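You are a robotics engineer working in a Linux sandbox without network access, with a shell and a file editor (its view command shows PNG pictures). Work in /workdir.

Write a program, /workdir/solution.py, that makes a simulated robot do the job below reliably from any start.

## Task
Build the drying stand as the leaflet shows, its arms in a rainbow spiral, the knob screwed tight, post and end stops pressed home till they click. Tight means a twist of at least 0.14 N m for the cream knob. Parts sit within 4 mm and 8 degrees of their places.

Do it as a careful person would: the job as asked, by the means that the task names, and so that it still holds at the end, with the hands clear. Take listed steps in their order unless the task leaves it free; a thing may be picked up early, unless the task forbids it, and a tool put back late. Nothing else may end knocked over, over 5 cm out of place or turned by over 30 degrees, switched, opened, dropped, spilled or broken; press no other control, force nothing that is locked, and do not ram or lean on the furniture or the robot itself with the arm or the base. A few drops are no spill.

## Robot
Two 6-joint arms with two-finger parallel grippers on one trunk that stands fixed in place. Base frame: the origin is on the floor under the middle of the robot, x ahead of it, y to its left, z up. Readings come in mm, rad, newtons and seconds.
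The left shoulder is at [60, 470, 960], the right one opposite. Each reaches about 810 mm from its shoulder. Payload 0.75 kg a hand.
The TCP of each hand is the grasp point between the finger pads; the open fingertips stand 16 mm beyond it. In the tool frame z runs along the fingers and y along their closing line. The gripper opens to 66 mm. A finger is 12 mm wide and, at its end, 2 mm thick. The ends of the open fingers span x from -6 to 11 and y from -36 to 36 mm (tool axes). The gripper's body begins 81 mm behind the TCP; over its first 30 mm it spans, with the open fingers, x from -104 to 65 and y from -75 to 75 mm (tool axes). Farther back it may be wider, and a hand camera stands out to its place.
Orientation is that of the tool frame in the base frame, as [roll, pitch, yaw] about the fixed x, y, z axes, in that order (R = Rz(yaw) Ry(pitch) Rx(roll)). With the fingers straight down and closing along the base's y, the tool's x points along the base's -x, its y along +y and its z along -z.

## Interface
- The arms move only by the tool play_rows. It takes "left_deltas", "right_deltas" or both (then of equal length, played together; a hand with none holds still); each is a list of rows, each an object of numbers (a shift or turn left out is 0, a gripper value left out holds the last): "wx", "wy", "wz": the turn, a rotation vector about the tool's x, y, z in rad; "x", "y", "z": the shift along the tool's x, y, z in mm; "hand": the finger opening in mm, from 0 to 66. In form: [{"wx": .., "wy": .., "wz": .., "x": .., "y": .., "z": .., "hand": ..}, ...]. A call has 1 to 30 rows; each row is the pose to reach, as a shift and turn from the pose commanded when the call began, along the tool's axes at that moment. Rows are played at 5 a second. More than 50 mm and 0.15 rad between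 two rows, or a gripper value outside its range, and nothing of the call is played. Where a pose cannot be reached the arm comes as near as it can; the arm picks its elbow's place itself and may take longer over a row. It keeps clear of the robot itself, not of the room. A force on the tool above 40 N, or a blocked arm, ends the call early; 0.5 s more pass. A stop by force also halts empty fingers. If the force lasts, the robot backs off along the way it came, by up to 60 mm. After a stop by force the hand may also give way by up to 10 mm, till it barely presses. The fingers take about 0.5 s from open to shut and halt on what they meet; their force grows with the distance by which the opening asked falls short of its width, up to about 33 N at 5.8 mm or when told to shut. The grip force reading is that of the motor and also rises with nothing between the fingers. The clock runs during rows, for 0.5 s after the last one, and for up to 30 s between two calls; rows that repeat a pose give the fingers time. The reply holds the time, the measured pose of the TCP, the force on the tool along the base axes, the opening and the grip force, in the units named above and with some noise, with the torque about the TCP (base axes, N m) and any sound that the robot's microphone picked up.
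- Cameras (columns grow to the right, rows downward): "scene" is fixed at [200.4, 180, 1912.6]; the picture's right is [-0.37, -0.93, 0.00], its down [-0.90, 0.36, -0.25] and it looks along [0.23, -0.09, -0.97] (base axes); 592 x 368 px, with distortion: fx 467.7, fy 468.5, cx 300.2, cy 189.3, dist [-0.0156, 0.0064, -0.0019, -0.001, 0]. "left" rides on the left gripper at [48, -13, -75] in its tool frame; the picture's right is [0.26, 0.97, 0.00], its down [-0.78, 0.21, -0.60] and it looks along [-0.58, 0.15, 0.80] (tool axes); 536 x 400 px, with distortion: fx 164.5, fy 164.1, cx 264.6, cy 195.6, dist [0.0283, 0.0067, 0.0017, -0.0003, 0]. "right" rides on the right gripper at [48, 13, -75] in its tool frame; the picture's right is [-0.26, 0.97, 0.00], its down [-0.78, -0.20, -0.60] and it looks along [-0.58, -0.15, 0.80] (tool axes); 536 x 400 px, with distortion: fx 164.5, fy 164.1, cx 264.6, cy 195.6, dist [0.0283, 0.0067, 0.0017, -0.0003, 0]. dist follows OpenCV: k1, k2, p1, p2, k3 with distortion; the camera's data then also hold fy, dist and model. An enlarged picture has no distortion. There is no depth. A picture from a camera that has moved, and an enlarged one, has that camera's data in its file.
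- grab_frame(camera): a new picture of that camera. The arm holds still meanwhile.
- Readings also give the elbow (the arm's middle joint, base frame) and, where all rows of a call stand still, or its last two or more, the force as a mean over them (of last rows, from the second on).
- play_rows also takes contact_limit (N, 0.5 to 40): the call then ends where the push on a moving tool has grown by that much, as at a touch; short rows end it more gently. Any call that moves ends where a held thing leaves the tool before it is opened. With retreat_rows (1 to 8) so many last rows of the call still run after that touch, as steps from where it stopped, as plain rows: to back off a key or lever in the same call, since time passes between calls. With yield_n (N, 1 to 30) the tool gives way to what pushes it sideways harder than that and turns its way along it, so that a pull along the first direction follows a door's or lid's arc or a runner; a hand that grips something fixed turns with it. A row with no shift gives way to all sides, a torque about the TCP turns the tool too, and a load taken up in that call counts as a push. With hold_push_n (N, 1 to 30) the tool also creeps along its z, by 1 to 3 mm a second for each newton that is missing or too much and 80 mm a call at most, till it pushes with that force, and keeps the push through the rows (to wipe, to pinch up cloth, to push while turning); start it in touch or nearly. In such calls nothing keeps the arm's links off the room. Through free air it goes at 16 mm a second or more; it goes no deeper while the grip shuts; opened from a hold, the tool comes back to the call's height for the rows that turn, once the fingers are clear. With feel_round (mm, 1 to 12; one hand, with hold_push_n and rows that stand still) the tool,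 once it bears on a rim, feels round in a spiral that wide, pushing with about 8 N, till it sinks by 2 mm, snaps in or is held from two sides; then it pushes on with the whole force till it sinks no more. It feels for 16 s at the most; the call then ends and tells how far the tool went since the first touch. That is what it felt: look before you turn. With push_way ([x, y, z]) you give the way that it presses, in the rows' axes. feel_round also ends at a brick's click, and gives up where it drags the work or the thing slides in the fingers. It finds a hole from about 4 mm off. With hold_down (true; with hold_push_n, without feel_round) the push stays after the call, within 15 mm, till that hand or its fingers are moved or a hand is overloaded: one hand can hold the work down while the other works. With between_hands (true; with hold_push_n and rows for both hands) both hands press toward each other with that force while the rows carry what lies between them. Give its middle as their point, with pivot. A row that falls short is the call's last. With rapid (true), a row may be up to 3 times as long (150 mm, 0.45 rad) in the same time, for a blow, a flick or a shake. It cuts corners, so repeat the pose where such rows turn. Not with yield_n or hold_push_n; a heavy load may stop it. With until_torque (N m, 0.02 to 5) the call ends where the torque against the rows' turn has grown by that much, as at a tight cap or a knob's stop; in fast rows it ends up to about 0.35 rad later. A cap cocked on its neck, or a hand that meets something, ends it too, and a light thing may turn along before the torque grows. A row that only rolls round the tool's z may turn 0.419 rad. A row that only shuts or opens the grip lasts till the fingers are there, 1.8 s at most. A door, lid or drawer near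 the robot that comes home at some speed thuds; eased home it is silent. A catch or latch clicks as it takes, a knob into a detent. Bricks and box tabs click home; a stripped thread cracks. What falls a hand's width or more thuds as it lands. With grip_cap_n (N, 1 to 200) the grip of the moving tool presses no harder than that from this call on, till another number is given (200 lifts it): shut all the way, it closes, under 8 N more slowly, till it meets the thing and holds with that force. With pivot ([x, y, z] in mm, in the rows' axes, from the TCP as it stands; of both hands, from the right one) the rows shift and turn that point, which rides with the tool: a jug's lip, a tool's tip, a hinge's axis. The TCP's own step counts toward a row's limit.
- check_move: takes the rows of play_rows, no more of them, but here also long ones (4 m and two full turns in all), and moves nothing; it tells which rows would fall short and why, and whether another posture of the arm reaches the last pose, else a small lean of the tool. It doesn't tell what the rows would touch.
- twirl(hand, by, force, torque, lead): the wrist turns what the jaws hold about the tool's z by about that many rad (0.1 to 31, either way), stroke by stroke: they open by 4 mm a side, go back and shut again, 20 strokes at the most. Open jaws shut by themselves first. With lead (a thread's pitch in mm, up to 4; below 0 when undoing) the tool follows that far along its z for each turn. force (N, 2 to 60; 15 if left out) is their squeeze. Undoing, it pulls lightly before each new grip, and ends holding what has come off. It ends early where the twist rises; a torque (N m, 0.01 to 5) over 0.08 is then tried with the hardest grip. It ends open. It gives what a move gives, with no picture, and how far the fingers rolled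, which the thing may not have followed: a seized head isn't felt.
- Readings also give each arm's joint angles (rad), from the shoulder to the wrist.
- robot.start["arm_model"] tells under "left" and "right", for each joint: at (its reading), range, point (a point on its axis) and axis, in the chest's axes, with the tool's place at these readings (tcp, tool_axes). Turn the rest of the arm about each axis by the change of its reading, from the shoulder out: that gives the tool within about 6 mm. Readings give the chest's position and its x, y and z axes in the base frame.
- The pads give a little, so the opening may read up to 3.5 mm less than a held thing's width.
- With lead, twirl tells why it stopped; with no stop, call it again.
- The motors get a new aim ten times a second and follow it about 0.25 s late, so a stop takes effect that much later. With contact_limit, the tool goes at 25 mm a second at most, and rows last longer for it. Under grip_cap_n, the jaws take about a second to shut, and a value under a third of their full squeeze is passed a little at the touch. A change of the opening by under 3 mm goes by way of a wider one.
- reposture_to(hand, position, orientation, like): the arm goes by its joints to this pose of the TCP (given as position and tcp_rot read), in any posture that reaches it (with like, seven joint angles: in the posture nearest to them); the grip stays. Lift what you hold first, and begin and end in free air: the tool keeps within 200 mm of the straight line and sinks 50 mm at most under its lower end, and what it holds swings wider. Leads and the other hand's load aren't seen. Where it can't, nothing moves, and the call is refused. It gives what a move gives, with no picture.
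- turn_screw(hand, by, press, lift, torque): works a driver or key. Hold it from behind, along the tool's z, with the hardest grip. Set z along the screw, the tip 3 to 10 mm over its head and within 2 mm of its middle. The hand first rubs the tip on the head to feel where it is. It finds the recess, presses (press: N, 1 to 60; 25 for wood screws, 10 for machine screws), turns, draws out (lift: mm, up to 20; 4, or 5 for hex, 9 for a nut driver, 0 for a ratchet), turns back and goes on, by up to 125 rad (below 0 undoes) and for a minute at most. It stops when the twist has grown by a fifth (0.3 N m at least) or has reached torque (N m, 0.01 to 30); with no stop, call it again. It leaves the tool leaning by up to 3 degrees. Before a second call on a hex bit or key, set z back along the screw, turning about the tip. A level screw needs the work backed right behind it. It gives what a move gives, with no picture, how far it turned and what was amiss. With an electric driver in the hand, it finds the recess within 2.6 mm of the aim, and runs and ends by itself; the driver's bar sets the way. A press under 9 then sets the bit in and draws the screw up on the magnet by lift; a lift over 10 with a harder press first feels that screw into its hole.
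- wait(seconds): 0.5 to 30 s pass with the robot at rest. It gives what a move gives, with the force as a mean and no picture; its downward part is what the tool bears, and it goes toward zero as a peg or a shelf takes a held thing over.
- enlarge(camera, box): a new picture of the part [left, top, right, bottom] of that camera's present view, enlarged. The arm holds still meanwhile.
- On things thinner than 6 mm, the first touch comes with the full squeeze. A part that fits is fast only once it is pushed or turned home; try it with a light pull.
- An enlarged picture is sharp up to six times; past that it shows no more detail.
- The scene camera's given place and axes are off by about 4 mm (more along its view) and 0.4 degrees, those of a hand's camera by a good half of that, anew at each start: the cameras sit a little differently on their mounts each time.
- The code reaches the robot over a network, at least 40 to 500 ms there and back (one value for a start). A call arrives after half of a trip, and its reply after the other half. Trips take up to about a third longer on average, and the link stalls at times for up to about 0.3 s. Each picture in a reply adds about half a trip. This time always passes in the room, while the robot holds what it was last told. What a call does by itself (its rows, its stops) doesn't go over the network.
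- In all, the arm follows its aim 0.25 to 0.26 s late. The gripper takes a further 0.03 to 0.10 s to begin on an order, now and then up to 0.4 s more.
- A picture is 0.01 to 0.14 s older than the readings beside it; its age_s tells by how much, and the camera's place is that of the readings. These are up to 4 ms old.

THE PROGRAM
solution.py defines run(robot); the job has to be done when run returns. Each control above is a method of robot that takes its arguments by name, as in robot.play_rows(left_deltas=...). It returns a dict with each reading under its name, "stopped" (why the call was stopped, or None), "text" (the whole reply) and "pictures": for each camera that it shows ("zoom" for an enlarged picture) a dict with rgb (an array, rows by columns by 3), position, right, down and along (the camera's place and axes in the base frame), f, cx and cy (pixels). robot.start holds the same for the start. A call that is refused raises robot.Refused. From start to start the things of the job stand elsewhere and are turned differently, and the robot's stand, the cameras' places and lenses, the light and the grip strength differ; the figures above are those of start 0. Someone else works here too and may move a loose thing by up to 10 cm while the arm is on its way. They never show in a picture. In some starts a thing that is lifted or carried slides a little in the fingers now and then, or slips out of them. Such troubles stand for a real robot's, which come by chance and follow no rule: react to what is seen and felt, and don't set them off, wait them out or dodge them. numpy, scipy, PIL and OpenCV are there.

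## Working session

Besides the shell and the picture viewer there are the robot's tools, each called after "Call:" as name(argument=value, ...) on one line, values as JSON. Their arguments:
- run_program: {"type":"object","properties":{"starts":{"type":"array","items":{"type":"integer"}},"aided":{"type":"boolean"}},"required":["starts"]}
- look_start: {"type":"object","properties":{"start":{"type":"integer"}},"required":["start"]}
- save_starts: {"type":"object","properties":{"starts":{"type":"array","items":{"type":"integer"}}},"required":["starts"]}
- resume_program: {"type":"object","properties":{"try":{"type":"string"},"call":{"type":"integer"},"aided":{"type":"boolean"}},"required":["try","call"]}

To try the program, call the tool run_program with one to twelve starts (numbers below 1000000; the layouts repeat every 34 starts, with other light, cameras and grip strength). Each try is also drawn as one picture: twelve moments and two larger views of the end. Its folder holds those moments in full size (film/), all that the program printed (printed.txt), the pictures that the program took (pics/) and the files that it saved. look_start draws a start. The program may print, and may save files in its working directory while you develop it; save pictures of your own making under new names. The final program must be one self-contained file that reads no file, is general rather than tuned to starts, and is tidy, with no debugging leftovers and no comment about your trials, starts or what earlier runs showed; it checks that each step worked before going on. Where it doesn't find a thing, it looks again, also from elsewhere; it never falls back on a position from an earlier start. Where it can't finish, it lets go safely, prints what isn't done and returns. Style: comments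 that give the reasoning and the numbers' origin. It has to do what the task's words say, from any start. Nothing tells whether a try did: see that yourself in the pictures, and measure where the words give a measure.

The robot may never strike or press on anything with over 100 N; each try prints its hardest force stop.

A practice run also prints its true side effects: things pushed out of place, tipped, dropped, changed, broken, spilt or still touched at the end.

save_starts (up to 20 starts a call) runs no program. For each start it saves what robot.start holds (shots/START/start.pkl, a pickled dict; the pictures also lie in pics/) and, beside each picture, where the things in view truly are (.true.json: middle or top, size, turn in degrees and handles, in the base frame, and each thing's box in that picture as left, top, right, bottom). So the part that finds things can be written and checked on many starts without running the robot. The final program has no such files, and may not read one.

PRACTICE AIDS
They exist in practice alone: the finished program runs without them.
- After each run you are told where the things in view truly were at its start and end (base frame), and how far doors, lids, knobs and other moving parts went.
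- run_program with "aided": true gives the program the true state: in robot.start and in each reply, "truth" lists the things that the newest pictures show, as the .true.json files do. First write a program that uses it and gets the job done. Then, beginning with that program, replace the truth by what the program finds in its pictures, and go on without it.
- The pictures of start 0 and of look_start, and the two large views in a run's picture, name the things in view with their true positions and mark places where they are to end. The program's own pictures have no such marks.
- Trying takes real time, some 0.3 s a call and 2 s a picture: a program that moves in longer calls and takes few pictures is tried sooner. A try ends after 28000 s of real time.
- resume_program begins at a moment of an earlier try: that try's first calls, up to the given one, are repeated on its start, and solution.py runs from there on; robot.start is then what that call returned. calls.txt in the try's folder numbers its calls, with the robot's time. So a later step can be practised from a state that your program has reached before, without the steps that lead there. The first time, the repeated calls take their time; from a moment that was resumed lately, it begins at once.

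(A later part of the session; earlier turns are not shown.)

```bash
cd /workdir; cat src/j_stand.py
```

```text
from i_job import *

# ------------------------------------------------------- building the stand
SPIKE_SHAPES = {"foot": SHAPES["socket"], "post": SHAPES["stud"], "arm": SHAPES["peg"]}
# How far off a part may be and still be led in by the chamfers (mm).
CAPTURE = {"post": 1.5, "dish": 4, "sleeve": 4, "arm": 4, "collar": 1.5, "knob": 1.5, "stop": 1.3}
HOME = 7  # mm over its seat within which a part counts as down: heights are read up to 4 mm off
TAPER = 25  # mm from the post's top to where its hexagon is full
WRIST_END = 2.7  # rad either way, of the 3.05 that the last joint has
# A twist of 0.14 N m is asked for, and one of about 0.35 wrenches the post out of its catch.
TIGHT, MOST_TWIST = 0.15, 0.26
LIGHT_GRIP, FIRM_GRIP = 6, 28  # N; the light one slips round the knob below that most
# Tool poses in a stop's frame with one finger on the stop and one under its arm's pad. Pointing
# down by 25 degrees, the fingers press along the line between the two rims that they touch.
PITCHES = np.arange(10, 40, 5) * DEG
PINCHES = np.array([turn(2, bearing) @ shift(z=1) @ pointing(0, np.pi / 2 - pitch, roll) @ shift(z=-7)
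                    for bearing in np.arange(0, 360, 15) * DEG for roll in (-np.pi / 2, np.pi / 2) for pitch in PITCHES])
PINCH_OPENING = 62


class Builder(Job):
    def __init__(self, robot):
        super().__init__(robot)
        self.post_out = True  # whether the post is out of its catch
        self.stand_astray = False  # whether it may have been shifted since it was last seen
        self.fast = set()  # the stops that have clicked home, and the knob once it is tight
        self.doubted = set()  # stops that were lifted off again because their peg was not seen
        self.running = []  # torques felt while the knob runs freely: the wrist's own friction

    def aim(self, part):
        """Bring the held part over its seat, looking at both. Returns the seat.

        The readings are off by 2 mm up here, differently in each posture. So the spike is measured
        anew, in two pictures from the posture in which the part will be put on."""
        hand, base = self.right, self.base_of(part)
        goals, rise = self.seats(part)
        plan = hand.plan(part, goals, rise)
        if not plan:
            raise Trouble(f"the {part.name} can't be brought to its seat as it is held")
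        seat, entry, spike = plan[2], rise - HOVER, base.pose @ SPIKES[base.kind]
        others, views, motion = self.world.others(base, around=spike[:3, 3]), [], FLAT
        if base.kind == "arm":  # it has some play round the post
            starts = base.pose @ turn(2, np.array([0, -3, 3, -6, 6, -9, 9]) * DEG) @ inv(base.pose)
        else:
            starts = spiral(7, 1)
        for q in self.lookouts(seat @ shift(z=entry) @ inv(hand.grip), spike):
            hand.travel(q)
            hand.check_hold()
            views.append(hand.picture(ball((motion @ spike)[:3, 3], 14 if views else 26)))
            views[-1].screens.append((part.shape, hand.grip))
            if len(views) == 1:
                motion, share, last = best_of(views, [(base.shape, base.pose)], starts, spike, [4, 4, 1, 0.003, 0.003, 0.03],
                                              [3, 3, 0.5, 0, 0, 0.01], others)
            else:
                motion, share, last = best_of(views, [(SPIKE_SHAPES[base.kind], base.pose)], [motion], spike,
                                              [3, 3, 3, 1e-4, 1e-4, 0.02 if part.kind == "post" else 1e-4],
                                              [1, 1, 1, 0, 0, 0], others)
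            off = (motion @ spike - spike)[:3, 3]
            note("  base", share, last, off, untwist(motion)[3:] / DEG)  # dev
            note.picture(views[-1], [(base.shape, motion @ base.pose)], "base")  # dev
            if last < SEEN - (0.05 if len(views) == 1 else 0.15):  # a peg alone hardly stands out from its pad
                self.stand_astray = True
                raise Trouble(f"the seat of the {part.name} is not where it was")
        return shift(*off) @ seat

    def lookouts(self, tool, spike):
        """Readings for two pictures of the spike, a little above this tool pose; the nearer comes last."""
        hand, chosen = self.right, []
        offsets = np.array([(aside * np.cos(a), aside * np.sin(a), up) for up in range(12, 70, 7) for aside in (0, 12, 25, 40, 55, 80)
                            for a in np.arange(0, 360, 30 if aside else 360) * DEG])
        costs = 1.5 * np.hypot(*offsets[:, :2].T) + offsets[:, 2]
        rim = carry(spike @ AROUND[::3], [7, 0, 0])[:, 0]
        for _ in range(2):
            for offset in offsets[np.argsort(costs)]:
                pose = shift(*offset) @ tool
                q = hand.solve(pose)
                if (np.isfinite(q).all() and hand.sees(pose, rim)
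                        and hand.room(q, hand.opening, self.world.others(), hand.outline())[0] > 3):
                    break
            else:
                raise Trouble("the seat can't be seen")
            note("  lookout", offset)  # dev
            chosen.insert(0, q)
            # The other picture is to be taken some 40 mm across the line of sight from this one.
            sight = (pose @ hand.lens() - spike)[:3, 3]
            across = np.linalg.norm(np.cross(offsets - offset, sight), axis=1) / np.linalg.norm(sight)
            costs = costs + 6 * np.maximum(40 - across, 0)
        return chosen

    def miss(self, seat):
        """How far the held part's origin is from the seat's."""
        return (self.right.tool() @ self.right.grip - seat)[:3, 3]

    def enter(self, part, seat, entry):
        """Thread the part in: down in small steps as long as it is in line, else back into line."""
        hand, mouth = self.right, self.right.grip[:3, 3]
        slack = CAPTURE[part.kind] / 2
        if np.hypot(*self.miss(seat)[:2]) > 4:
            hand.glide(seat @ shift(z=entry + 14) @ inv(hand.grip))
        hand.glide(seat @ shift(z=entry + 3.5) @ inv(hand.grip), 5)
        for _ in range(30):
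            miss = self.miss(seat @ shift(z=entry))
            note("   enter", miss, hand.overreach(mouth), hand.force)  # dev
            resting = hand.overreach(mouth)[2] < (-2 if part.kind == "knob" else -4)
            # The knob's thread begins 2.5 mm into its hole.
            if miss[2] < (-4.5 if part.kind == "stop" else -3.5) or part.kind == "knob" and resting and miss[2] < -1.2:
                return
            if hand.overreach(mouth)[2] < -4:
                break
            down = 2.5 if np.hypot(*miss[:2]) < slack or miss[2] < -1.5 else np.clip(miss[2] - 2, 0, 2)
            hand.nudge(-np.r_[np.clip(miss[:2], -3, 3), down], mouth)
        raise Trouble(f"the {part.name} doesn't go in")

    def guide(self, seat, height):
        """Move the threaded part, level, to this height over its seat, half giving way to what guides it."""
        hand = self.right
        try:
            hand.glide(shift(*self.miss(seat)[:2] / 2, height) @ seat @ inv(hand.grip), 5, free=False, contact_limit=18)
        except Trouble:
            if not hand.load:
                raise

    def lower(self, part, seat, entry):
        """Slide the part down to its seat. Held back, an arm swings in the fingers and locks on the
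        post, so it is watched and set level again. What sticks where the hexagons meet is also turned."""
        hand, way, swings, turned = self.right, 12, [0, 5 * DEG, -5 * DEG, 10 * DEG, -10 * DEG], seat
        while True:
            goal = max(self.miss(seat)[2] - way, -3)
            self.guide(turned, goal)
            if part.kind == "arm" or self.miss(seat)[2] > goal + 6:
                hand.check_hold()
            note("   lower", self.miss(seat), hand.overreach(hand.grip[:3, 3]), hand.force)  # dev
            height = self.miss(seat)[2]
            if height < (HOME if goal < 0 else HOME / 2):
                return
            way = 14 if height > entry - TAPER else 35
            if height > goal + 0.2 * way + 4:
                if not swings:
                    raise Trouble(f"the {part.name} sticks on its way down")
                swing, way = swings.pop(0), 14
                turned = seat @ turn(2, swing) if height > entry - TAPER - 4 else turned
                self.guide(turned, height + 3)

    def press_post(self):
        for force in (8, 12, 16, 20, 25):
            if self.heed_post():
                self.right.push(force)
                note("   press", self.right.tool()[:3, 3], self.right.force)  # dev
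        if self.heed_post():
            raise Trouble("the post doesn't click")

    def check_peg(self, stop, seat):
        """The arm gives way so easily that only a picture tells whether its peg is in the stop."""
        hand, arm = self.right, self.base_of(stop)
        held = hand.tool() @ hand.grip
        view = hand.picture(ball(seat[:3, 3], 18))
        view.screens.append((stop.shape, hand.grip))
        pad = shift(*held[:3, 3]) @ turn(2, heading(arm.pose)) @ shift(-ARM_LENGTH, 0, -PAD_HEIGHT)
        motion, share, _ = best_of([view], [(SHAPES["peg"], pad)], shift(z=np.array([-4, -7, -9.5, -1.5])), shift(*held[:3, 3]),
                                   [0.5, 0.5, 2, 1e-3, 1e-3, 1e-3], [0.3, 0.3, 1, 0, 0, 0])
        gap = held[2, 3] - carry(motion, held[:3, 3])[0, 2]
        note("  gap", share, gap)  # dev
        note.picture(view, [(SHAPES["peg"], motion @ pad)], "gap")  # dev
        if share > SEEN and gap > PEG_TOP - PAD_HEIGHT - 2:
            raise Trouble(f"the {stop.name} sits on top of its peg")
        if share < SEEN - 0.1 and stop not in self.doubted:  # once only, as the light may be at fault
            self.doubted.add(stop)
            raise Trouble(f"the peg is not to be seen under the {stop.name}")

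    def draw_out(self, part, seat, entry):
        """Lift the held part clear for another try. Stuck on the hexagon it would pull the post
        out, so there it is let go, to slide on by itself or be taken anew."""
        hand, depth = self.right, entry - self.miss(seat)[2]
        if hand.load and (depth < TAPER + 4 or part.kind == "post"):
            with contextlib.suppress(Trouble):
                return hand.glide(shift(z=max(depth + 12, 0)) @ hand.tool(), 6, free=False)
        if hand.load:
            hand.play([hand.rest(hand.q)])
            hand.let_go("loose")

    def look_on_stand(self, part):
        """A part that got lost at the stand may be on it: in its seat, or stuck above it."""
        hand, (goals, rise) = self.right, self.seats(part)
        seat = nearest(goals, part.pose)
        if np.hypot(*(part.pose - seat)[:2, 3]) > 30:
            return
        self.ready()
        self.call(hand)
        heights = np.arange(0, rise - HOVER, 4)
        heights = heights[np.argsort(np.minimum(heights, np.abs(heights - (part.pose - seat)[2, 3]) + 1))]
        starts = shift(z=heights)
        if part.kind == "stop":
            starts = np.concatenate([shift(z=z) @ spiral(5, 2) for z in (2, 6)])
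        middle = carry(seat, part.shape.middle)[0]
        views = hand.look_round(middle + UP * heights.mean(), 130 + heights.max() / 2 + part.shape.radius, 2)
        motion, share, _ = best_of(views, [(part.shape, seat)], starts, seat, [3, 3, 3, 0.01, 0.01, 0.05],
                                   [2, 2, 2, 0.005, 0.005, 0.02], self.world.others(part, around=middle))
        note("on stand", part.name, share, untwist(inv(seat) @ motion @ seat))  # dev
        for view in views: note.picture(view, [(part.shape, motion @ seat)], "on stand")  # dev
        if share > SEEN + 0.05:
            part.pose, part.state = motion @ seat, "loose"

    def take_again(self, part):
        """Take hold of a part that is on the stand but not home. Returns its seat, if it is there."""
        goals, rise = self.seats(part)
        off = (part.pose - goals[0])[:3, 3]
        if part.state != "loose" or np.hypot(*off[:2]) > 15 or lean(part.pose) > 30 * DEG or off[2] < -5:
            return None
        seat = shift(*off[:2]) @ nearest(goals, part.pose)
        if part.kind != "post" and (off[2] < HOME or part.kind in ("knob", "stop")):
            part.state = "fitted"
            return seat
        plan = self.right.plan(part, [seat], 0)
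        if not plan:
            raise Trouble(f"the {part.name} is stuck out of reach")
        self.right.grab(part, plan[1])
        return seat

    def mount(self, part):
        """Get a part to its place in the stand, from wherever it is."""
        hand = self.right
        if self.stand_astray:
            self.find_stand()
        if part.state == "lost" and part.pose is not None:
            self.look_on_stand(part)
        seat = None if part.state == "lost" else self.take_again(part)
        if part.state == "fitted":
            return
        threaded, entry = seat is not None, self.seats(part)[1] - HOVER
        if not threaded:
            self.fetch(part)
            note.checkpoint(self, part.name + " held")  # dev
            seat = self.aim(part)
        self.heed_post()
        try:
            if not threaded:
                self.enter(part, seat, entry)
            if part.kind == "stop":
                self.check_peg(part, seat)
            elif part.kind != "knob":
                self.lower(part, seat, entry)
            if part.kind == "post":
                self.press_post()
        except Trouble:
            self.draw_out(part, seat, entry)
            raise
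        if part.kind == "knob":  # a first short stroke, so that the thread holds it
            part.pose, part.state, hand.load = hand.tool() @ hand.grip, "fitted", None
            hand.fingers(0, LIGHT_GRIP)
            hand.push(6)
            hand.roll(min(2.0, WRIST_END - hand.q[5]))
            return self.running.append(hand.moment[2])
        hand.play([hand.rest(hand.q)])
        hand.let_go("fitted")
        if part.kind == "stop":
            self.heed_stop(part)
        part.pose = seat @ shift(z=2 * (part.kind == "stop"))
        hand.look_at(part, [])
        note("  seated", untwist(inv(seat) @ part.pose) / [1, 1, 1, DEG, DEG, DEG])  # dev
        if part.kind != "stop":
            if (part.pose - seat)[2, 3] > HOME:
                part.state = "loose"
                raise Trouble(f"the {part.name} sits too high")
            part.pose = self.seats(part)[0][0]

    def heed_post(self):
        """Whether the post is out of its catch, by the last sound since this was last asked."""
        if "pop" in self.sounds:  # the stack has slackened, even if the catch has taken again
            self.fast.discard(self.parts["knob"])
        if self.sounds:
            self.post_out = self.sounds[-1] == "pop"
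            self.sounds.clear()
        return self.post_out

    def heed_stop(self, stop):
        """Whether the stop is home: while it is handled, the first click is its own."""
        if stop not in self.fast and "snap" in self.sounds:
            self.sounds.remove("snap")
            self.fast.add(stop)
        return stop in self.fast

    def regrip(self, wrist, force):
        """Roll the open fingers to this angle of the wrist and take hold of the knob, right on its axis."""
        hand, knob = self.right, self.parts["knob"]
        hand.roll(wrist - hand.q[5])
        view = hand.picture(ball(knob.middle, 30))
        motion, share, _ = best_of([view], [(knob.shape, knob.pose)], spiral(5, 3), shift(*knob.middle),
                                   [2, 2, 2, 0.003, 0.003, 0.01], [1.5, 1.5, 1, 0.001, 0.001, 0])
        note.picture(view, [(knob.shape, motion @ knob.pose)], "knob")  # dev
        if share < SEEN:
            knob.state, self.stand_astray = "lost", True
            raise Trouble("the knob is not on the post")
        knob.pose = shift(*(motion @ knob.pose - knob.pose)[:3, 3]) @ knob.pose
        note("  knob", share, (knob.pose - self.site @ PLACES["knob"])[:3, 3])  # dev
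        tips = np.array([0.0, 0.0, 16.0])  # 11 mm over its underside, so that they stay off the collar
        upright = shift(*carry(knob.pose, 11 * UP)[0]) @ turn(2, heading(hand.tool())) @ turn(0, np.pi) @ shift(*-tips)
        if lean(inv(upright) @ hand.tool()) > 0.7 * DEG:  # leaning fingers would cock it
            hand.glide(upright, 6, free=False)
        hand.settle(upright, tips, 0.7)
        hand.fingers(0, force)

    def seat_post(self, undo):
        """Undo the knob by this angle and press the post back into its catch. A tight knob may keep it
        from going down that far, and is then undone further, bit by bit. Returns whether it was undone."""
        hand = self.right
        self.regrip(2.5, FIRM_GRIP)
        if undo:
            hand.roll(-undo)
        for step in range(14):
            hand.push(16 + step / 2)
            note("   reseat", hand.force, self.sounds)  # dev
            if not self.heed_post():
                break
            hand.roll(-0.3)
        self.post_out = False  # five times the force that the catch needs: with no click, it was in
        return undo or step

    def tighten(self, most):
        """Twist the stalled knob. Returns the third highest twist, since one reading is good to 0.03 N m only.

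        The wrist is a spring, and the pads creep over the knob's ribs. So the spring is wound up
        again and again, each time just so far that the twist can't pass the most that is allowed."""
        hand, twists = self.right, [0.0] * 3
        hand.fingers(0, FIRM_GRIP)
        hand.push(18)
        for step in range(30):
            hand.roll(max(1000 * (most - max(twists[-1], 0)) / STIFFNESS[5], 0.002), dwell=0)
            twists.append(hand.moment[2] - np.median(self.running))
            note("   tighten", hand.q[5], np.array(twists[-2:]) * 100, hand.force)  # dev
            if sorted(twists)[-3] >= TIGHT and step > 3 or self.heed_post() or step > 10 and max(twists) < 0.07:
                break
        hand.play([hand.rest(hand.q)] * 2)
        return sorted(twists)[-3]

    def screw(self):
        """Run the knob down with a light grip, stroke by stroke, and tighten it where it stalls. The
        fingers may slip only briefly: rubbing round a fast knob, they walk the stand over the table."""
        hand, knob, height, most = self.right, self.parts["knob"], np.inf, MOST_TWIST
        stalled, tight, pressed = knob.state == "fitted", False, False
        self.mount(knob)
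        if np.linalg.norm(carry(hand.tool(), TIP) - knob.middle) > 15:
            plan = hand.plan(knob, [knob.pose], 0)
            if not plan:
                raise Trouble("the knob is out of reach")
            self.stand_astray = True
            hand.close_in(knob, plan[1], WIDTHS["knob"] + 19)
        self.stand_astray = True
        for _ in range(40):
            hand.play([np.r_[hand.rest(hand.q)[:5], hand.aim[5]]] * 3, WIDTHS["knob"] + 19, grip_cap_n=200)
            if self.heed_post():
                # Where it came out only as the hand let up, the knob has run on too far.
                stalled = not self.seat_post(0.6 * pressed) and stalled
                tight, pressed, height = False, True, np.inf
                continue
            if tight:
                self.fast.add(knob)
                return hand.glide(hand.tool() @ shift(z=-40), 8)
            self.regrip(-WRIST_END, LIGHT_GRIP)
            if stalled or knob.pose[2, 3] > height - 0.4:  # a stroke brings 1.07 mm
                twist = self.tighten(most)
                pressed = not self.heed_post()
                tight, stalled, height = twist >= TIGHT, twist > 0.05, np.inf
                most += 0.03 * (stalled and pressed and not tight)
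            else:
                hand.push(7)
                stalled, height = hand.roll(WRIST_END - hand.q[5], 0.25, until_torque=0.06), knob.pose[2, 3]
                note("  stroke", stalled, hand.q[5], hand.moment[2], hand.force, hand.opening, self.sounds)  # dev
                self.running += [] if stalled else [hand.moment[2]]
                pressed = False
        raise Trouble("the knob doesn't get tight")

    def find_stand(self):
        """See where the stand is now, and how it is turned."""
        hand, foot = self.right, self.parts["foot"]
        self.call(hand)
        fitted = [p for p in self.parts.values() if p.state == "fitted"]
        top = np.r_[self.site[:2, 3], max(p.pose[2, 3] for p in fitted) - 40 * (len(fitted) > 4)]
        views = hand.look_round(top, 230, 2)
        foot.state = "lost"
        self.world.search(views, ["foot"], [top[:2] - 200, top[:2] + 200], 0.45)
        foot.state = "fitted"
        keyed = [(p.shape, p.pose) for p in fitted if p.kind in ("arm", "post")] or [(foot.shape, self.site)]
        turns = turn(2, np.array(sorted(range(-28, 29, 4), key=abs)) * DEG)
        motion, share, _ = best_of(views, keyed, shift(*foot.pose[:2, 3]) @ turns @ shift(*-self.site[:2, 3]), self.site,
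                                   [3, 3, 0.01, 1e-4, 1e-4, 0.05], [2, 2, 0, 0, 0, 0.02])
        foot.pose = self.site
        note("stand", share, (motion @ self.site - self.site)[:3, 3], heading(motion) / DEG)  # dev
        for view in views: note.picture(view, [(s, motion @ p) for s, p in keyed], "stand")  # dev
        if share < SEEN - 0.05:
            raise Trouble("the stand is not to be seen")
        for part in fitted:
            part.pose = motion @ part.pose
        if len(fitted) == 1:
            hand.read_socket(foot)
        self.site, self.stand_astray = foot.pose, False
        self.kept_free = [(Shape().block(OVERHANG, 50), foot.pose)]

    def pinch(self, stop):
        """Press a stop home between finger and thumb. Pressed from above alone, its arm would
        lever the post out of its catch."""
        hand, things = self.right, self.world.others(stop, self.base_of(stop))
        upright = shift(*stop.pose[:3, 3])
        q = hand.solve(np.stack([upright @ PINCHES @ shift(z=-STAND_OFF), upright @ PINCHES], 1))
        costs = hand.strain(q).max(1) + np.resize(((PITCHES - 22 * DEG) / (15 * DEG)) ** 2, len(q))
        costs = costs + 0.2 * np.abs(q[:, 0] - hand.q).sum(1) + hand.whims(len(q))
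        arm = self.base_of(stop)
        bar = (Shape().block(4.1, 12.1, b=(ARM_LENGTH - 18, 0)), arm.pose)
        for k in np.nonzero(np.isfinite(costs))[0]:
            costs[k] += max(20 - hand.room(np.linspace(*q[k], 4), PINCH_OPENING, [*things, bar]).min(), 0) ** 2 / 40
        k = np.nan_to_num(costs, nan=np.inf).argmin()
        note("pinch", stop.name, costs[k], k // 12 * 15, k % 12, q[k, 1] / DEG)  # dev
        if not costs[k] < 12:
            raise Trouble(f"the fingers can't get round the {stop.name}")
        stop.pose = upright
        hand.close_in(stop, PINCHES[k], PINCH_OPENING, 1.2)
        hand.centre(stop.pose @ PINCHES[k])
        self.heed_post()
        for force in (10, 20, 30):
            if not self.heed_stop(stop):
                hand.fingers(0, force)
                note("  pinched", hand.opening, hand.force, self.sounds)  # dev
        hand.fingers(PINCH_OPENING)
        hand.glide(hand.tool() @ shift(z=-STAND_OFF), 8)
        if not self.heed_stop(stop):
            raise Trouble(f"the {stop.name} doesn't click")

    def fit_stop(self, stop):
        if stop not in self.fast:
            self.mount(stop)
        if stop not in self.fast:  # it may have clicked as it was put on
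            self.pinch(stop)

    def build(self):
        """Go through the leaflet's steps."""
        self.persist(self.survey)
        for part in map(self.parts.get, PLACES):
            with contextlib.suppress(*self.mishaps):  # it is looked for again in its turn
                self.ready(part)
        note.checkpoint(self, "surveyed")  # dev
        self.persist(self.place_foot)
        for name in ("post", "dish", "sleeve", *HUES, "collar"):
            note("STEP", name)  # dev
            self.persist(self.mount, self.parts[name])
        note("STEP knob")  # dev
        self.persist(self.screw)
        for stop in map(self.parts.get, 2 * STOPS):  # one that fails has a second turn after the others
            note("STEP", stop.name)  # dev
            with contextlib.suppress(Trouble):
                self.persist(self.fit_stop, stop)
        if self.heed_post() or self.parts["knob"] not in self.fast:
            note("STEP knob again")  # dev
            self.persist(self.screw)

    def clear_off(self):
        """Set down whatever is held, and take both hands away."""
        for step in (self.ready, self.left.park, self.right.park):
            with contextlib.suppress(Trouble):
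                self.persist(step)

    def undone(self):
        """What the leaflet asks for and is not known to be so."""
        parts = list(map(self.parts.get, PLACES))
        fitted = [p for p in parts if p.state == "fitted"]
        return ([f"the {p.name} is not in its place" for p in parts if p not in fitted]
                + [f"the {p.name} is not fast" for p in fitted
                   if p.kind in ("knob", "stop") and p not in self.fast or p.kind == "post" and self.heed_post()])

    def work(self):
        try:
            self.build()
        except Trouble as why:
            print(f"Giving up: {why}.")
        self.clear_off()
        undone = self.undone()
        print(f"Not done: {'; '.join(undone)}." if undone else "The drying stand is built.")


def nearest(goals, pose):
    """Of poses that differ by a turn, the one most like this."""
    return min(goals, key=lambda goal: np.abs(goal - pose)[:3, :3].sum())


def run(robot):
    Builder(robot).work()
```

```bash
cd /workdir; cat src/e_finding.py | head -110; grep -n "HUES" src/*.py | head -20; sed -n 150,208p src/c_shapes.py; cat /tmp/ck.py
```

```text
from d_views import *

# ------------------------------------------------------- finding the parts
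# The leaflet's order of the arms, bottom first, with their hues in degrees.
HUES = {"red": 0, "orange": 27, "yellow": 50, "green": 135, "blue": 210, "purple": 270}
CELL = 1.5  # mm a pixel in top views
WHOLE_TABLE = np.array([[150.0, -850.0], [850.0, 700.0]])


class TopView:
    """Pictures laid onto the table, rows along x and columns along y."""

    def __init__(self, region, floor=lambda x, y: MAT_TOP + 0 * x):
        self.corner = np.array(region[0], float)
        self.size = (np.ceil((np.array(region[1]) - self.corner) / CELL / 4) * 4).astype(int)
        # Projected at every fourth cell, and filled in between.
        self.x, self.y = np.meshgrid(*[c + CELL * (np.arange(0, n, 4) + 1.5) for c, n in zip(self.corner, self.size)],
                                     indexing="ij")
        self.floor = floor(self.x, self.y)

    def lay(self, view, height):
        """The part of the map that the view shows, its colours at that height, and their worth."""
        camera = view.pose()
        near = carry(inv(camera), np.stack([self.x, self.y, self.floor + height], -1))
        pixels = view.pixels(near)
        steep = (camera[2, 3] - self.floor - height) / np.linalg.norm(near, axis=-1)
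        coarse = near[..., 2] / view.focal[0] / np.maximum(steep, 0.05)  # mm a pixel
        worth = view.within(pixels, 0) * (near[..., 2] > 20) * (steep > 0.4) * steep ** 2 / (1 + (coarse / 1.5) ** 4)
        rows, columns = np.nonzero(worth > 0.01)
        if len(rows) < 20:
            return None
        part = np.s_[rows.min():rows.max() + 1, columns.min():columns.max() + 1]
        pixels, worth = (cv2.resize(a[part].astype(np.float32), None, fx=4, fy=4) for a in (pixels, worth))
        sigma = float(np.clip(np.round(0.8 * CELL / np.median(coarse[rows, columns])) / 2, 0.5, 4))
        colours = cv2.remap(view.blurred(sigma), pixels, None, cv2.INTER_LINEAR)
        worth *= cv2.erode(cv2.remap(view.open_area, pixels, None, cv2.INTER_NEAREST), np.ones((3, 3))) > 0
        return tuple(slice(4 * s.start, 4 * s.stop) for s in part), colours, worth

    def colours(self, views, height=0.0):
        total = np.zeros((*self.size, 4), np.float32)
        for part, colours, worth in filter(None, (self.lay(v, height) for v in views)):
            total[part] += np.dstack([colours * worth[..., None], worth])
        return (total[..., :3] / (total[..., 3:] + 1e-6)).astype(np.uint8)

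    def edges(self, views, height):
        """Edges that all pictures show at this height, as vectors of twice their direction."""
        total = np.zeros((*self.size, 3), np.float32)
        for part, colours, worth in filter(None, (self.lay(v, height) for v in views)):
            along_x, along_y = (cv2.Sobel(colours, cv2.CV_32F, *d, scale=1 / 8) for d in ((0, 1), (1, 0)))
            xx, yy, xy = ((a * b) @ np.ones(3, np.float32)
                          for a, b in ((along_x, along_x), (along_y, along_y), (along_x, along_y)))
            gain = worth / (xx + yy + 8 ** 2)
            total[part] += np.dstack([(xx - yy) * gain, 2 * xy * gain, worth])
        return total[..., :2] / (total[..., 2:] + 0.02)

    def matches(self, edges, shape, rest, height, headings):
        """The best places and headings for the shape's outline from above, lying as rest says."""
        points, tangents = shape.outline(inv(rest)[:3, :3] @ [0, 0, 1e4])
        points, tangents = carry(rest, points), tangents @ rest[:3, :3].T
        keep = (np.abs(points[:, 2] - height) < 7.5) & (np.abs(tangents[:, 2]) < 0.5)
        points, directions = points[keep], np.arctan2(tangents[keep, 1], tangents[keep, 0]) + np.pi / 2
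        middle = np.r_[(points.min(0) + points.max(0))[:2] / 2, 0]
        half = int(np.linalg.norm((points - middle)[:, :2], axis=1).max() / CELL) + 2
        best, angles = np.full(self.size, -1.0, np.float32), np.zeros(self.size)
        for angle in headings:
            cells = np.round(carry(turn(2, angle), points - middle)[:, :2] / CELL).astype(int) + half
            cells, first = np.unique(cells, axis=0, return_index=True)
            score = 0
            for k, wave in enumerate((np.cos, np.sin)):
                kernel = np.zeros((2 * half + 1,) * 2, np.float32)
                kernel[tuple(cells.T)] = wave(2 * (directions[first] + angle)) / len(cells)
                score = score + cv2.filter2D(edges[..., k], -1, kernel, borderType=cv2.BORDER_CONSTANT)
            angles[score > best] = angle
            best = np.maximum(best, score)
        found = []
        for _ in range(40):
            cell = np.unravel_index(best.argmax(), best.shape)
            found.append((best[cell], shift(*(self.corner + CELL * np.array(cell))) @ turn(2, angles[cell])
                          @ shift(*-middle) @ rest))
            cv2.circle(best, (int(cell[1]), int(cell[0])), 8, -1, -1)
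        return found


def hue_and_depth(colours):
    hue, saturation, value = cv2.split(cv2.cvtColor(colours, cv2.COLOR_RGB2HSV))
    return hue * 2.0, saturation / 255, value


def align_roughly(arms, views):
    """First estimate of the arms' errors: a spot on the table must lie alike in all pictures."""
    top, sift, height = TopView(WHOLE_TABLE), cv2.SIFT_create(300, contrastThreshold=0.02), 8.0
    spots, looks, source = [], [], []
    for k, view in enumerate(views):
        laid = top.lay(view, height)
        if laid:
            part, colours, worth = laid
            inner = cv2.erode((worth > 0.02).astype(np.uint8), np.ones((7, 7)), borderValue=0)
            keys, descriptors = sift.detectAndCompute(colours.max(2), inner)
            for key, descriptor in zip(keys, [] if descriptors is None else descriptors):
                cell = np.array(key.pt[::-1]) + [part[0].start, part[1].start]
                spots.append([*(top.corner + CELL * cell), MAT_TOP + height, key.size, key.angle])
                looks.append(descriptor / np.linalg.norm(descriptor))
                source.append(k)
    spots, looks, source = np.array(spots), np.array(looks), np.array(source)
    # The readings are off by up to 6 degrees, which is some 40 mm on the table for either picture.
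    one, two = np.nonzero(looks @ looks.T > 0.85)
    alike = ((np.linalg.norm(spots[one, :2] - spots[two, :2], axis=1) < 80) & (source[one] < source[two])
             & (np.abs(np.log(spots[one, 3] / spots[two, 3])) < 0.3) & (np.abs(wrap(spots[one, 4] - spots[two, 4], 360)) < 20)
             & (cdist(*[[v.q for v in views]] * 2)[source[one], source[two]] > 0.1))
    one, two = one[alike], two[alike]
src/e_finding.py:5:HUES = {"red": 0, "orange": 27, "yellow": 50, "green": 135, "blue": 210, "purple": 270}
src/f_world.py:19:STOPS = [f"{colour} arm's stop" for colour in HUES]
src/f_world.py:90:                 **dict.fromkeys(HUES, "arm"), **dict.fromkeys(STOPS, "stop")}
src/f_world.py:221:    return min(HUES, key=lambda name: abs(wrap(mean - HUES[name], 360)))
src/i_job.py:18:          **dict(zip(HUES, ARM_PLACES)), "collar": shift(z=211), "knob": shift(z=220),
src/i_job.py:97:            return self.parts[list(HUES)[STOPS.index(part.name)]]
src/j_stand.py:441:        for name in ("post", "dish", "sleeve", *HUES, "collar"):
PEG = [(0, 0), (8.7, 0), (8.7, PAD_HEIGHT), (3.15, PAD_HEIGHT), (3.15, 19.5), (2, PEG_TOP), (0, PEG_TOP)]


def arm_shape():
    shape = Shape().turned([(0, 0), (15, 0), (15, 17.3), (14.4, 17.9), (0, 17.9)])
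    shape.turned([(9, 17.9), (7.26, 17.9), (7.26, 0)], hexagon=True)
    shape.turned(PEG, x=ARM_LENGTH, smooth=[4])
    for side in (-1, 1):
        shape.line((16, side * 4.1, 12.1), (104, side * 4.1, 12.1), (0, side, 0), UP, step=2)
        shape.line((16, side * 4.1, 0), (104, side * 4.1, 0), (0, side, 0), -UP, step=2)
    shape.block(15, HUB_HEIGHT).block(4.1, 12.1, b=(ARM_LENGTH, 0)).block(8.7, PEG_TOP, (ARM_LENGTH, 0))
    return shape.solid(box((10, -4.1, -0.1), (107, 4.1, 12.1)))


def plate_shape(size, height):
    shape = Shape()
    corners = np.array([(-1, -1, 1), (1, -1, 1), (1, 1, 1), (-1, 1, 1)]) * np.r_[np.divide(size, 2), height]
    for a, b in zip(corners, np.roll(corners, 1, axis=0)):
        shape.line(a, b, step=2)
    return shape


SHAPES = {
    "foot": Shape().turned([(0, 1.8), (70, 1.8), (70, 11.1), (19, 14), (17.06, 39), (16.06, 40), (0, 40)], smooth=[3])
    .turned([(9, 40), (7.27, 40), (7.27, 35)], hexagon=True).block(70, 13).block(18.5, BOSS_HEIGHT),
    "post": Shape().turned([(0, 0), (5.7, 0), (7, 2), (7, 189), (4.2, STUD_START), (0, STUD_START)], hexagon=True)
    .turned(STUD, smooth=[1]).block(8, 192).block(4, POST_LENGTH),
    "stud": Shape().turned(STUD, smooth=[1]),
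    "peg": Shape().turned(PEG, x=ARM_LENGTH, smooth=[4]),
    "dish": Shape().turned([(0, 1.9), (56, 1.9), (57, 18), (53.85, 18), (51.85, 3), (8.6, 3), (8.6, 0)],
                           smooth=[4], solid=False).block(57, 18)
    .solid([(54 * np.cos(a), 54 * np.sin(a), z) for a in np.arange(16) * np.pi / 8 for z in (0, 2.9)]),
    "sleeve": Shape().turned([(8.6, 5), (8.6, 0), (12.4, 0), (13, 0.6), (13, 59.4), (12.4, 60), (8.6, 60), (8.6, 55)])
    .block(13, 60),
    "arm": arm_shape(),
    "collar": Shape().turned([(4.5, 3), (4.5, 0.6), (5.1, 0), (14.4, 0), (15, 0.6), (15, 8.4), (14.4, 9), (5.1, 9),
                              (4.5, 8.4), (4.5, 5)]).block(15, 9),
    "knob": Shape().turned([(0, 1.8), (16.15, 1.8), (16.15, 20), (14.9, 22), (0, 22)], smooth=[2]).block(16.7, 22),
    "stop": Shape().turned([(0, 1.2), (9.5, 1.2), (9.5, 16), (8.07, 19.5), (0, 19.5)], smooth=[2]).block(9.5, 19.5),
    "socket": Shape().turned([(17.06, 39), (16.06, 40), (7.27, 40)]).turned([(9, 40), (7.27, 40), (7.27, 35)], hexagon=True),
    "cradle": plate_shape((214, 44), 3).block(24, 3, (-90, 0), (90, 0))
    .block(6.5, 25, (-62, -16), (-62, 16)).block(6.5, 25, (62, -16), (62, 16)),
    "mat": plate_shape(MAT_SIZE, 0),
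}


class Scenery(Shape):
    """Room round the mat that other things may take up, in the mat's frame. Low things lie 20 mm
    or more behind it, a tray stands left of it, and the leaflet leans back by over 20 degrees."""

    def __init__(self):
        super().__init__()
        self.block(100, 50, (300, -420), (300, 480)).block(100, 60, (-50, 575), (150, 575))
        for rise in range(50, 330, 55):
            self.block(100, rise + 55, *[(310 + 0.36 * rise, y) for y in (-130, 190)])
        self.gaps = []  # places in that room where parts were found: there the fingers may go

    def distance(self, points):
        return np.max([super().distance(points), *(90 - np.linalg.norm(points - gap, axis=-1) for gap in self.gaps)], axis=0)
import pickle,glob,sys,re
from harness import *
from tools import *
np.set_printoptions(precision=1,suppress=True,linewidth=170)
def ck(s,before=9999,run='070'):
    f=sorted(glob.glob(f'/workdir/dev/ck/{run}_start{s}_*.pkl'),key=lambda f:int(f.split('_')[-1][:-4]))
    job=pickle.load(open([x for x in f if int(x.split('_')[-1][:-4])<before][-1],'rb'))[0]
    job.mishaps=(Trouble,ValueError); return job
def mkview(job,rec):
    side,err,mount,d,op,png,items=rec; H={h.side:h for h in job.hands}
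    v=View.__new__(View); v.__dict__.update(d); v.arm=H[side]; v.rgb=cv2.imdecode(png,1); v.fingers=fingers_shape(op); v.screens=[(v.fingers,np.eye(4))]; return v
def views(job,s,name,run='070'): return [mkview(job,r) for r in pickle.load(open(f'/workdir/runs/{run}_start{s}/{name}.pkl','rb'))]
def ovp(s,n,run='070'): return pickle.load(open(f'/workdir/runs/{run}_start{s}/ov/{n:04d}.pkl','rb'))
```

```bash
cd /workdir; grep -n "TROUBLE" runs/070_*/log.txt | grep -v start21 | grep -v start26 | cut -c1-150 | head -60; grep -n "MAT_TOP\|MAT_SIZE =" src/c_shapes.py | head -3; sed -n 1,189p src/b_arm.py | sed -n 60,189p
```

```text
runs/070_start22/log.txt:133: 235 TROUBLE the orange is nowhere to be seen
runs/070_start22/log.txt:176: 319 TROUBLE the orange is nowhere to be seen
runs/070_start22/log.txt:222: 403 TROUBLE the orange is nowhere to be seen
runs/070_start22/log.txt:237: 418 TROUBLE the collar is not where it was
runs/070_start22/log.txt:568: 701 TROUBLE the orange is out of reach
runs/070_start22/log.txt:570: 701 TROUBLE the orange is out of reach
runs/070_start22/log.txt:572: 701 TROUBLE the orange is out of reach
runs/070_start22/log.txt:574: 701 TROUBLE the orange is out of reach
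runs/070_start22/log.txt:576: 701 TROUBLE the orange is out of reach
runs/070_start22/log.txt:578: 701 TROUBLE the orange is out of reach
runs/070_start22/log.txt:580: 701 TROUBLE the orange is out of reach
runs/070_start22/log.txt:582: 701 TROUBLE the orange is out of reach
runs/070_start24/log.txt:55:  79 TROUBLE the collar slipped from the fingers
runs/070_start24/log.txt:443: 414 TROUBLE the red sticks on its way down
runs/070_start24/log.txt:449: 418 TROUBLE the red is not where it was
runs/070_start24/log.txt:1072:1032 TROUBLE the fingers missed the orange arm's stop
runs/070_start24/log.txt:1078:1035 TROUBLE the orange arm's stop is not where it was
runs/070_start24/log.txt:1085:1044 TROUBLE the orange arm's stop is out of reach
runs/070_start24/log.txt:1087:1044 TROUBLE the orange arm's stop is out of reach
runs/070_start24/log.txt:1089:1044 TROUBLE the orange arm's stop is out of reach
runs/070_start24/log.txt:1091:1044 TROUBLE the orange arm's stop is out of reach
runs/070_start24/log.txt:1093:1044 TROUBLE the orange arm's stop is out of reach
runs/070_start24/log.txt:1095:1044 TROUBLE the orange arm's stop is out of reach
runs/070_start24/log.txt:1228:1157 TROUBLE the blue arm's stop is not where it was
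runs/070_start24/log.txt:1267:1250 TROUBLE the blue arm's stop is nowhere to be seen
runs/070_start24/log.txt:1289:1296 TROUBLE the blue arm's stop is out of reach
runs/070_start24/log.txt:1291:1296 TROUBLE the blue arm's stop is out of reach
runs/070_start24/log.txt:1293:1296 TROUBLE the blue arm's stop is out of reach
runs/070_start24/log.txt:1295:1296 TROUBLE the blue arm's stop is out of reach
runs/070_start24/log.txt:1297:1296 TROUBLE the blue arm's stop is out of reach
runs/070_start24/log.txt:1299:1296 TROUBLE the blue arm's stop is out of reach
runs/070_start24/log.txt:1337:1327 TROUBLE the purple arm's stop doesn't go in
runs/070_start24/log.txt:1381:1368 TROUBLE the purple arm's stop doesn't go in
runs/070_start24/log.txt:1426:1404 TROUBLE the orange arm's stop is out of reach
runs/070_start24/log.txt:1428:1404 TROUBLE the orange arm's stop is out of reach
runs/070_start24/log.txt:1430:1404 TROUBLE the orange arm's stop is out of reach
runs/070_start24/log.txt:1432:1404 TROUBLE the orange arm's stop is out of reach
runs/070_start24/log.txt:1434:1404 TROUBLE the orange arm's stop is out of reach
runs/070_start24/log.txt:1436:1404 TROUBLE the orange arm's stop is out of reach
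runs/070_start24/log.txt:1438:1404 TROUBLE the orange arm's stop is out of reach
runs/070_start24/log.txt:1440:1404 TROUBLE the orange arm's stop is out of reach
runs/070_start24/log.txt:1445:1404 TROUBLE the blue arm's stop is out of reach
runs/070_start24/log.txt:1447:1404 TROUBLE the blue arm's stop is out of reach
runs/070_start24/log.txt:1449:1404 TROUBLE the blue arm's stop is out of reach
runs/070_start24/log.txt:1451:1404 TROUBLE the blue arm's stop is out of reach
runs/070_start24/log.txt:1453:1404 TROUBLE the blue arm's stop is out of reach
runs/070_start24/log.txt:1455:1404 TROUBLE the blue arm's stop is out of reach
runs/070_start24/log.txt:1457:1404 TROUBLE the blue arm's stop is out of reach
runs/070_start24/log.txt:1459:1404 TROUBLE the blue arm's stop is out of reach
runs/070_start25/log.txt:888: 820 TROUBLE the yellow arm's stop is not where it was
runs/070_start25/log.txt:1076: 983 TROUBLE the purple arm's stop sits on top of its peg
runs/070_start28/log.txt:1060: 967 TROUBLE the purple arm's stop doesn't go in
runs/070_start30/log.txt:1099:1005 TROUBLE the purple arm's stop doesn't go in
runs/070_start31/log.txt:90: 111 TROUBLE the yellow slipped from the fingers
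runs/070_start31/log.txt:827: 781 TROUBLE the red arm's stop doesn't go in
148:MAT_SIZE, MAT_TOP, TABLE_TOP = np.array([360.0, 850.0]), 736.0, 730.0
    return np.stack([q0, q1, q2, np.arctan2(branch * m[..., 1, 0], -branch * m[..., 2, 0]),
                     branch * np.arccos(np.clip(m[..., 0, 0], -1, 1)),
                     np.arctan2(branch * m[..., 0, 1], branch * m[..., 0, 2])], -1)


def between(a, b, pace=1.0):
    """Joint angles from a to b, in rows within the 50 mm and 0.15 rad that a row may have."""
    poses = links(np.linspace(a, b, 11))[6]
    steps = untwist(inv(poses[:-1]) @ poses[1:])
    rows = 10 * (np.linalg.norm(steps.reshape(-1, 2, 3), axis=2) / [47, 0.14]).max()
    count = max(int(np.ceil(rows / pace)), 1)
    return a + np.arange(1, count + 1)[:, None] / count * (b - a)


class Arm:
    """One arm: its readings, what they miss (errors), and moves that allow for its soft joints."""

    def __init__(self, robot, side):
        self.robot, self.side = robot, side
        self.errors = np.zeros(len(ERROR_SPREAD))
        self.bias, self.sounds, self.shut, self.guessed = np.zeros(6), [], False, False
        self.read(robot.start)
        self.aim = self.q.copy()
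        self.mount = inv(self.as_read) @ camera_pose(robot.start["pictures"][side])

    def read(self, reply):
        side = self.side
        self.as_read = shift(*reply[side + "_position"])
        self.as_read[:3, :3] = Rotation.from_euler("xyz", reply[side + "_tcp_rot"]).as_matrix()
        # The pose is given more finely than the joint angles are.
        rough = np.delete(reply[side + "_joint angles"], 2) * SENSE[side]
        fine = joints_for(shift(*-SHOULDER[side]) @ self.as_read, 1 if rough[4] > 0 else -1)
        self.q = fine if np.all(np.abs(fine - rough) < 0.02) else rough
        self.opening = reply[side + "_opening"]
        self.force = np.array(reply.get(side + "_mean force", reply[side + "_force"]))
        self.moment = np.array(reply[side + "_moment"])
        self.listen(reply)

    def listen(self, reply):
        """Keep what the microphone picked up: a fit snaps as it takes, and pops as it comes apart."""
        for line in re.findall(r"^heard.*", reply.get("text", ""), re.MULTILINE):
            self.sounds += re.findall(r"snap|pop", line.replace("click", "snap"))

    def base(self, errors):
        return shift(*SHOULDER[self.side]) @ twist(np.r_[errors[6:11], 0])

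    def tool(self, q=None, errors=None):
        """Where the tool truly is at these readings."""
        q = self.q if q is None else q
        errors = self.errors if errors is None else errors
        return self.base(errors) @ links(q + errors[:6] + np.r_[0, errors[17:], 0] * levers(q))[6]

    def lens(self, errors=None):
        """The camera in the tool's frame."""
        return twist((self.errors if errors is None else errors)[11:17]) @ self.mount

    def solve(self, pose):
        """The readings at which the tool truly has this pose; NaN where it can't."""
        q = joints_for(inv(self.base(self.errors)) @ pose) - self.errors[:6]
        q = q - np.r_[0, self.errors[17:], 0] * levers(q)
        return np.where(((q >= LOWEST) & (q <= HIGHEST)).all(-1, keepdims=True), q, np.nan)

    def rest(self, q):
        """The aim about which the joints rest at q."""
        return q + SAG * levers(q) + self.bias

    def lag(self, q, force, point):
        """How far the aim must lead for this point of the tool to press with this force."""
        return np.asarray(force, float) @ jacobian(q, point)[..., :3, :] / STIFFNESS

    def felt_lag(self):
        """How far the aim leads now, by the motors' torque."""
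        return -np.r_[self.force, 1000 * self.moment] @ jacobian(self.q, np.zeros(3)) / STIFFNESS

    def rows(self, aims, opening=None):
        steps = inv(links(self.aim)[6]) @ links(np.atleast_2d(aims))[6]
        rows = [dict(zip(("x", "y", "z", "wx", "wy", "wz"), step)) for step in untwist(steps).tolist()]
        if opening is not None:
            rows[0]["hand"], self.shut = float(opening), opening == 0
        return rows

    def play(self, aims, opening=None, **options):
        """Give the motors these aims, one a row. Returns why the rows were stopped, or None."""
        aims = np.concatenate([between(a, b) for a, b in itertools.pairwise([self.aim, *np.atleast_2d(aims)])])
        for first in range(0, len(aims), 30):
            part = aims[first:first + 30]
            reply = self.robot.play_rows(**{self.side + "_deltas": self.rows(part, opening)}, **options)
            if self.played(reply, part[-1]):
                return reply["stopped"] or "the arm fell short"
        return None

    def follow(self, path, opening=None, **options):
        """Bring the readings along this path: each joint's aim leads it by its friction."""
        lead, aims = np.zeros(6), []
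        for a, b in itertools.pairwise([self.q, *path]):
            lead = np.clip(lead + (b - a) / 0.002, -1, 1)
            aims.append(self.rest(b) + lead * FRICTION)
        return self.play(aims + aims[-1:], opening, **options)

    def roll(self, angle, step=0.4, dwell=1, **options):
        """Turn the last joint alone; such rows may be up to 0.419 rad long."""
        count = int(abs(angle) / step) + 1
        rows = [{"wz": angle * min(k + 1, count) / count} for k in range(count + dwell)]
        reply = self.robot.play_rows(**{self.side + "_deltas": rows}, **options)
        return self.played(reply, self.aim + [0, 0, 0, 0, 0, angle])

    def played(self, reply, aim):
        """Take in a reply. Where the rows were cut short, the motors' torque tells what their aim is now."""
        self.read(reply)
        cut = bool(reply["stopped"]) or np.abs(self.q - aim)[:3].max() > 0.3
        self.aim = self.rest(self.q) + self.felt_lag() if cut else aim.copy()
        self.guessed |= cut
        return cut

    def reposture(self, q):
        """A move to a pose given outright, after which the aim is known again."""
        pose = shift(*SHOULDER[self.side]) @ links(q)[6]
        reply = self.robot.reposture_to(
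            hand=self.side, position=pose[:3, 3].tolist(),
            orientation=Rotation.from_matrix(pose[:3, :3]).as_euler("xyz").tolist(),
            like=np.insert(q * SENSE[self.side], 2, 0).tolist())
        self.bias, self.guessed = np.zeros(6), False
        self.played(reply, q)


def camera_pose(picture):
    pose = shift(*picture["position"])
    u, _, v = np.linalg.svd(np.c_[picture["right"], picture["down"], picture["along"]])
    pose[:3, :3] = u @ v
    return pose
```

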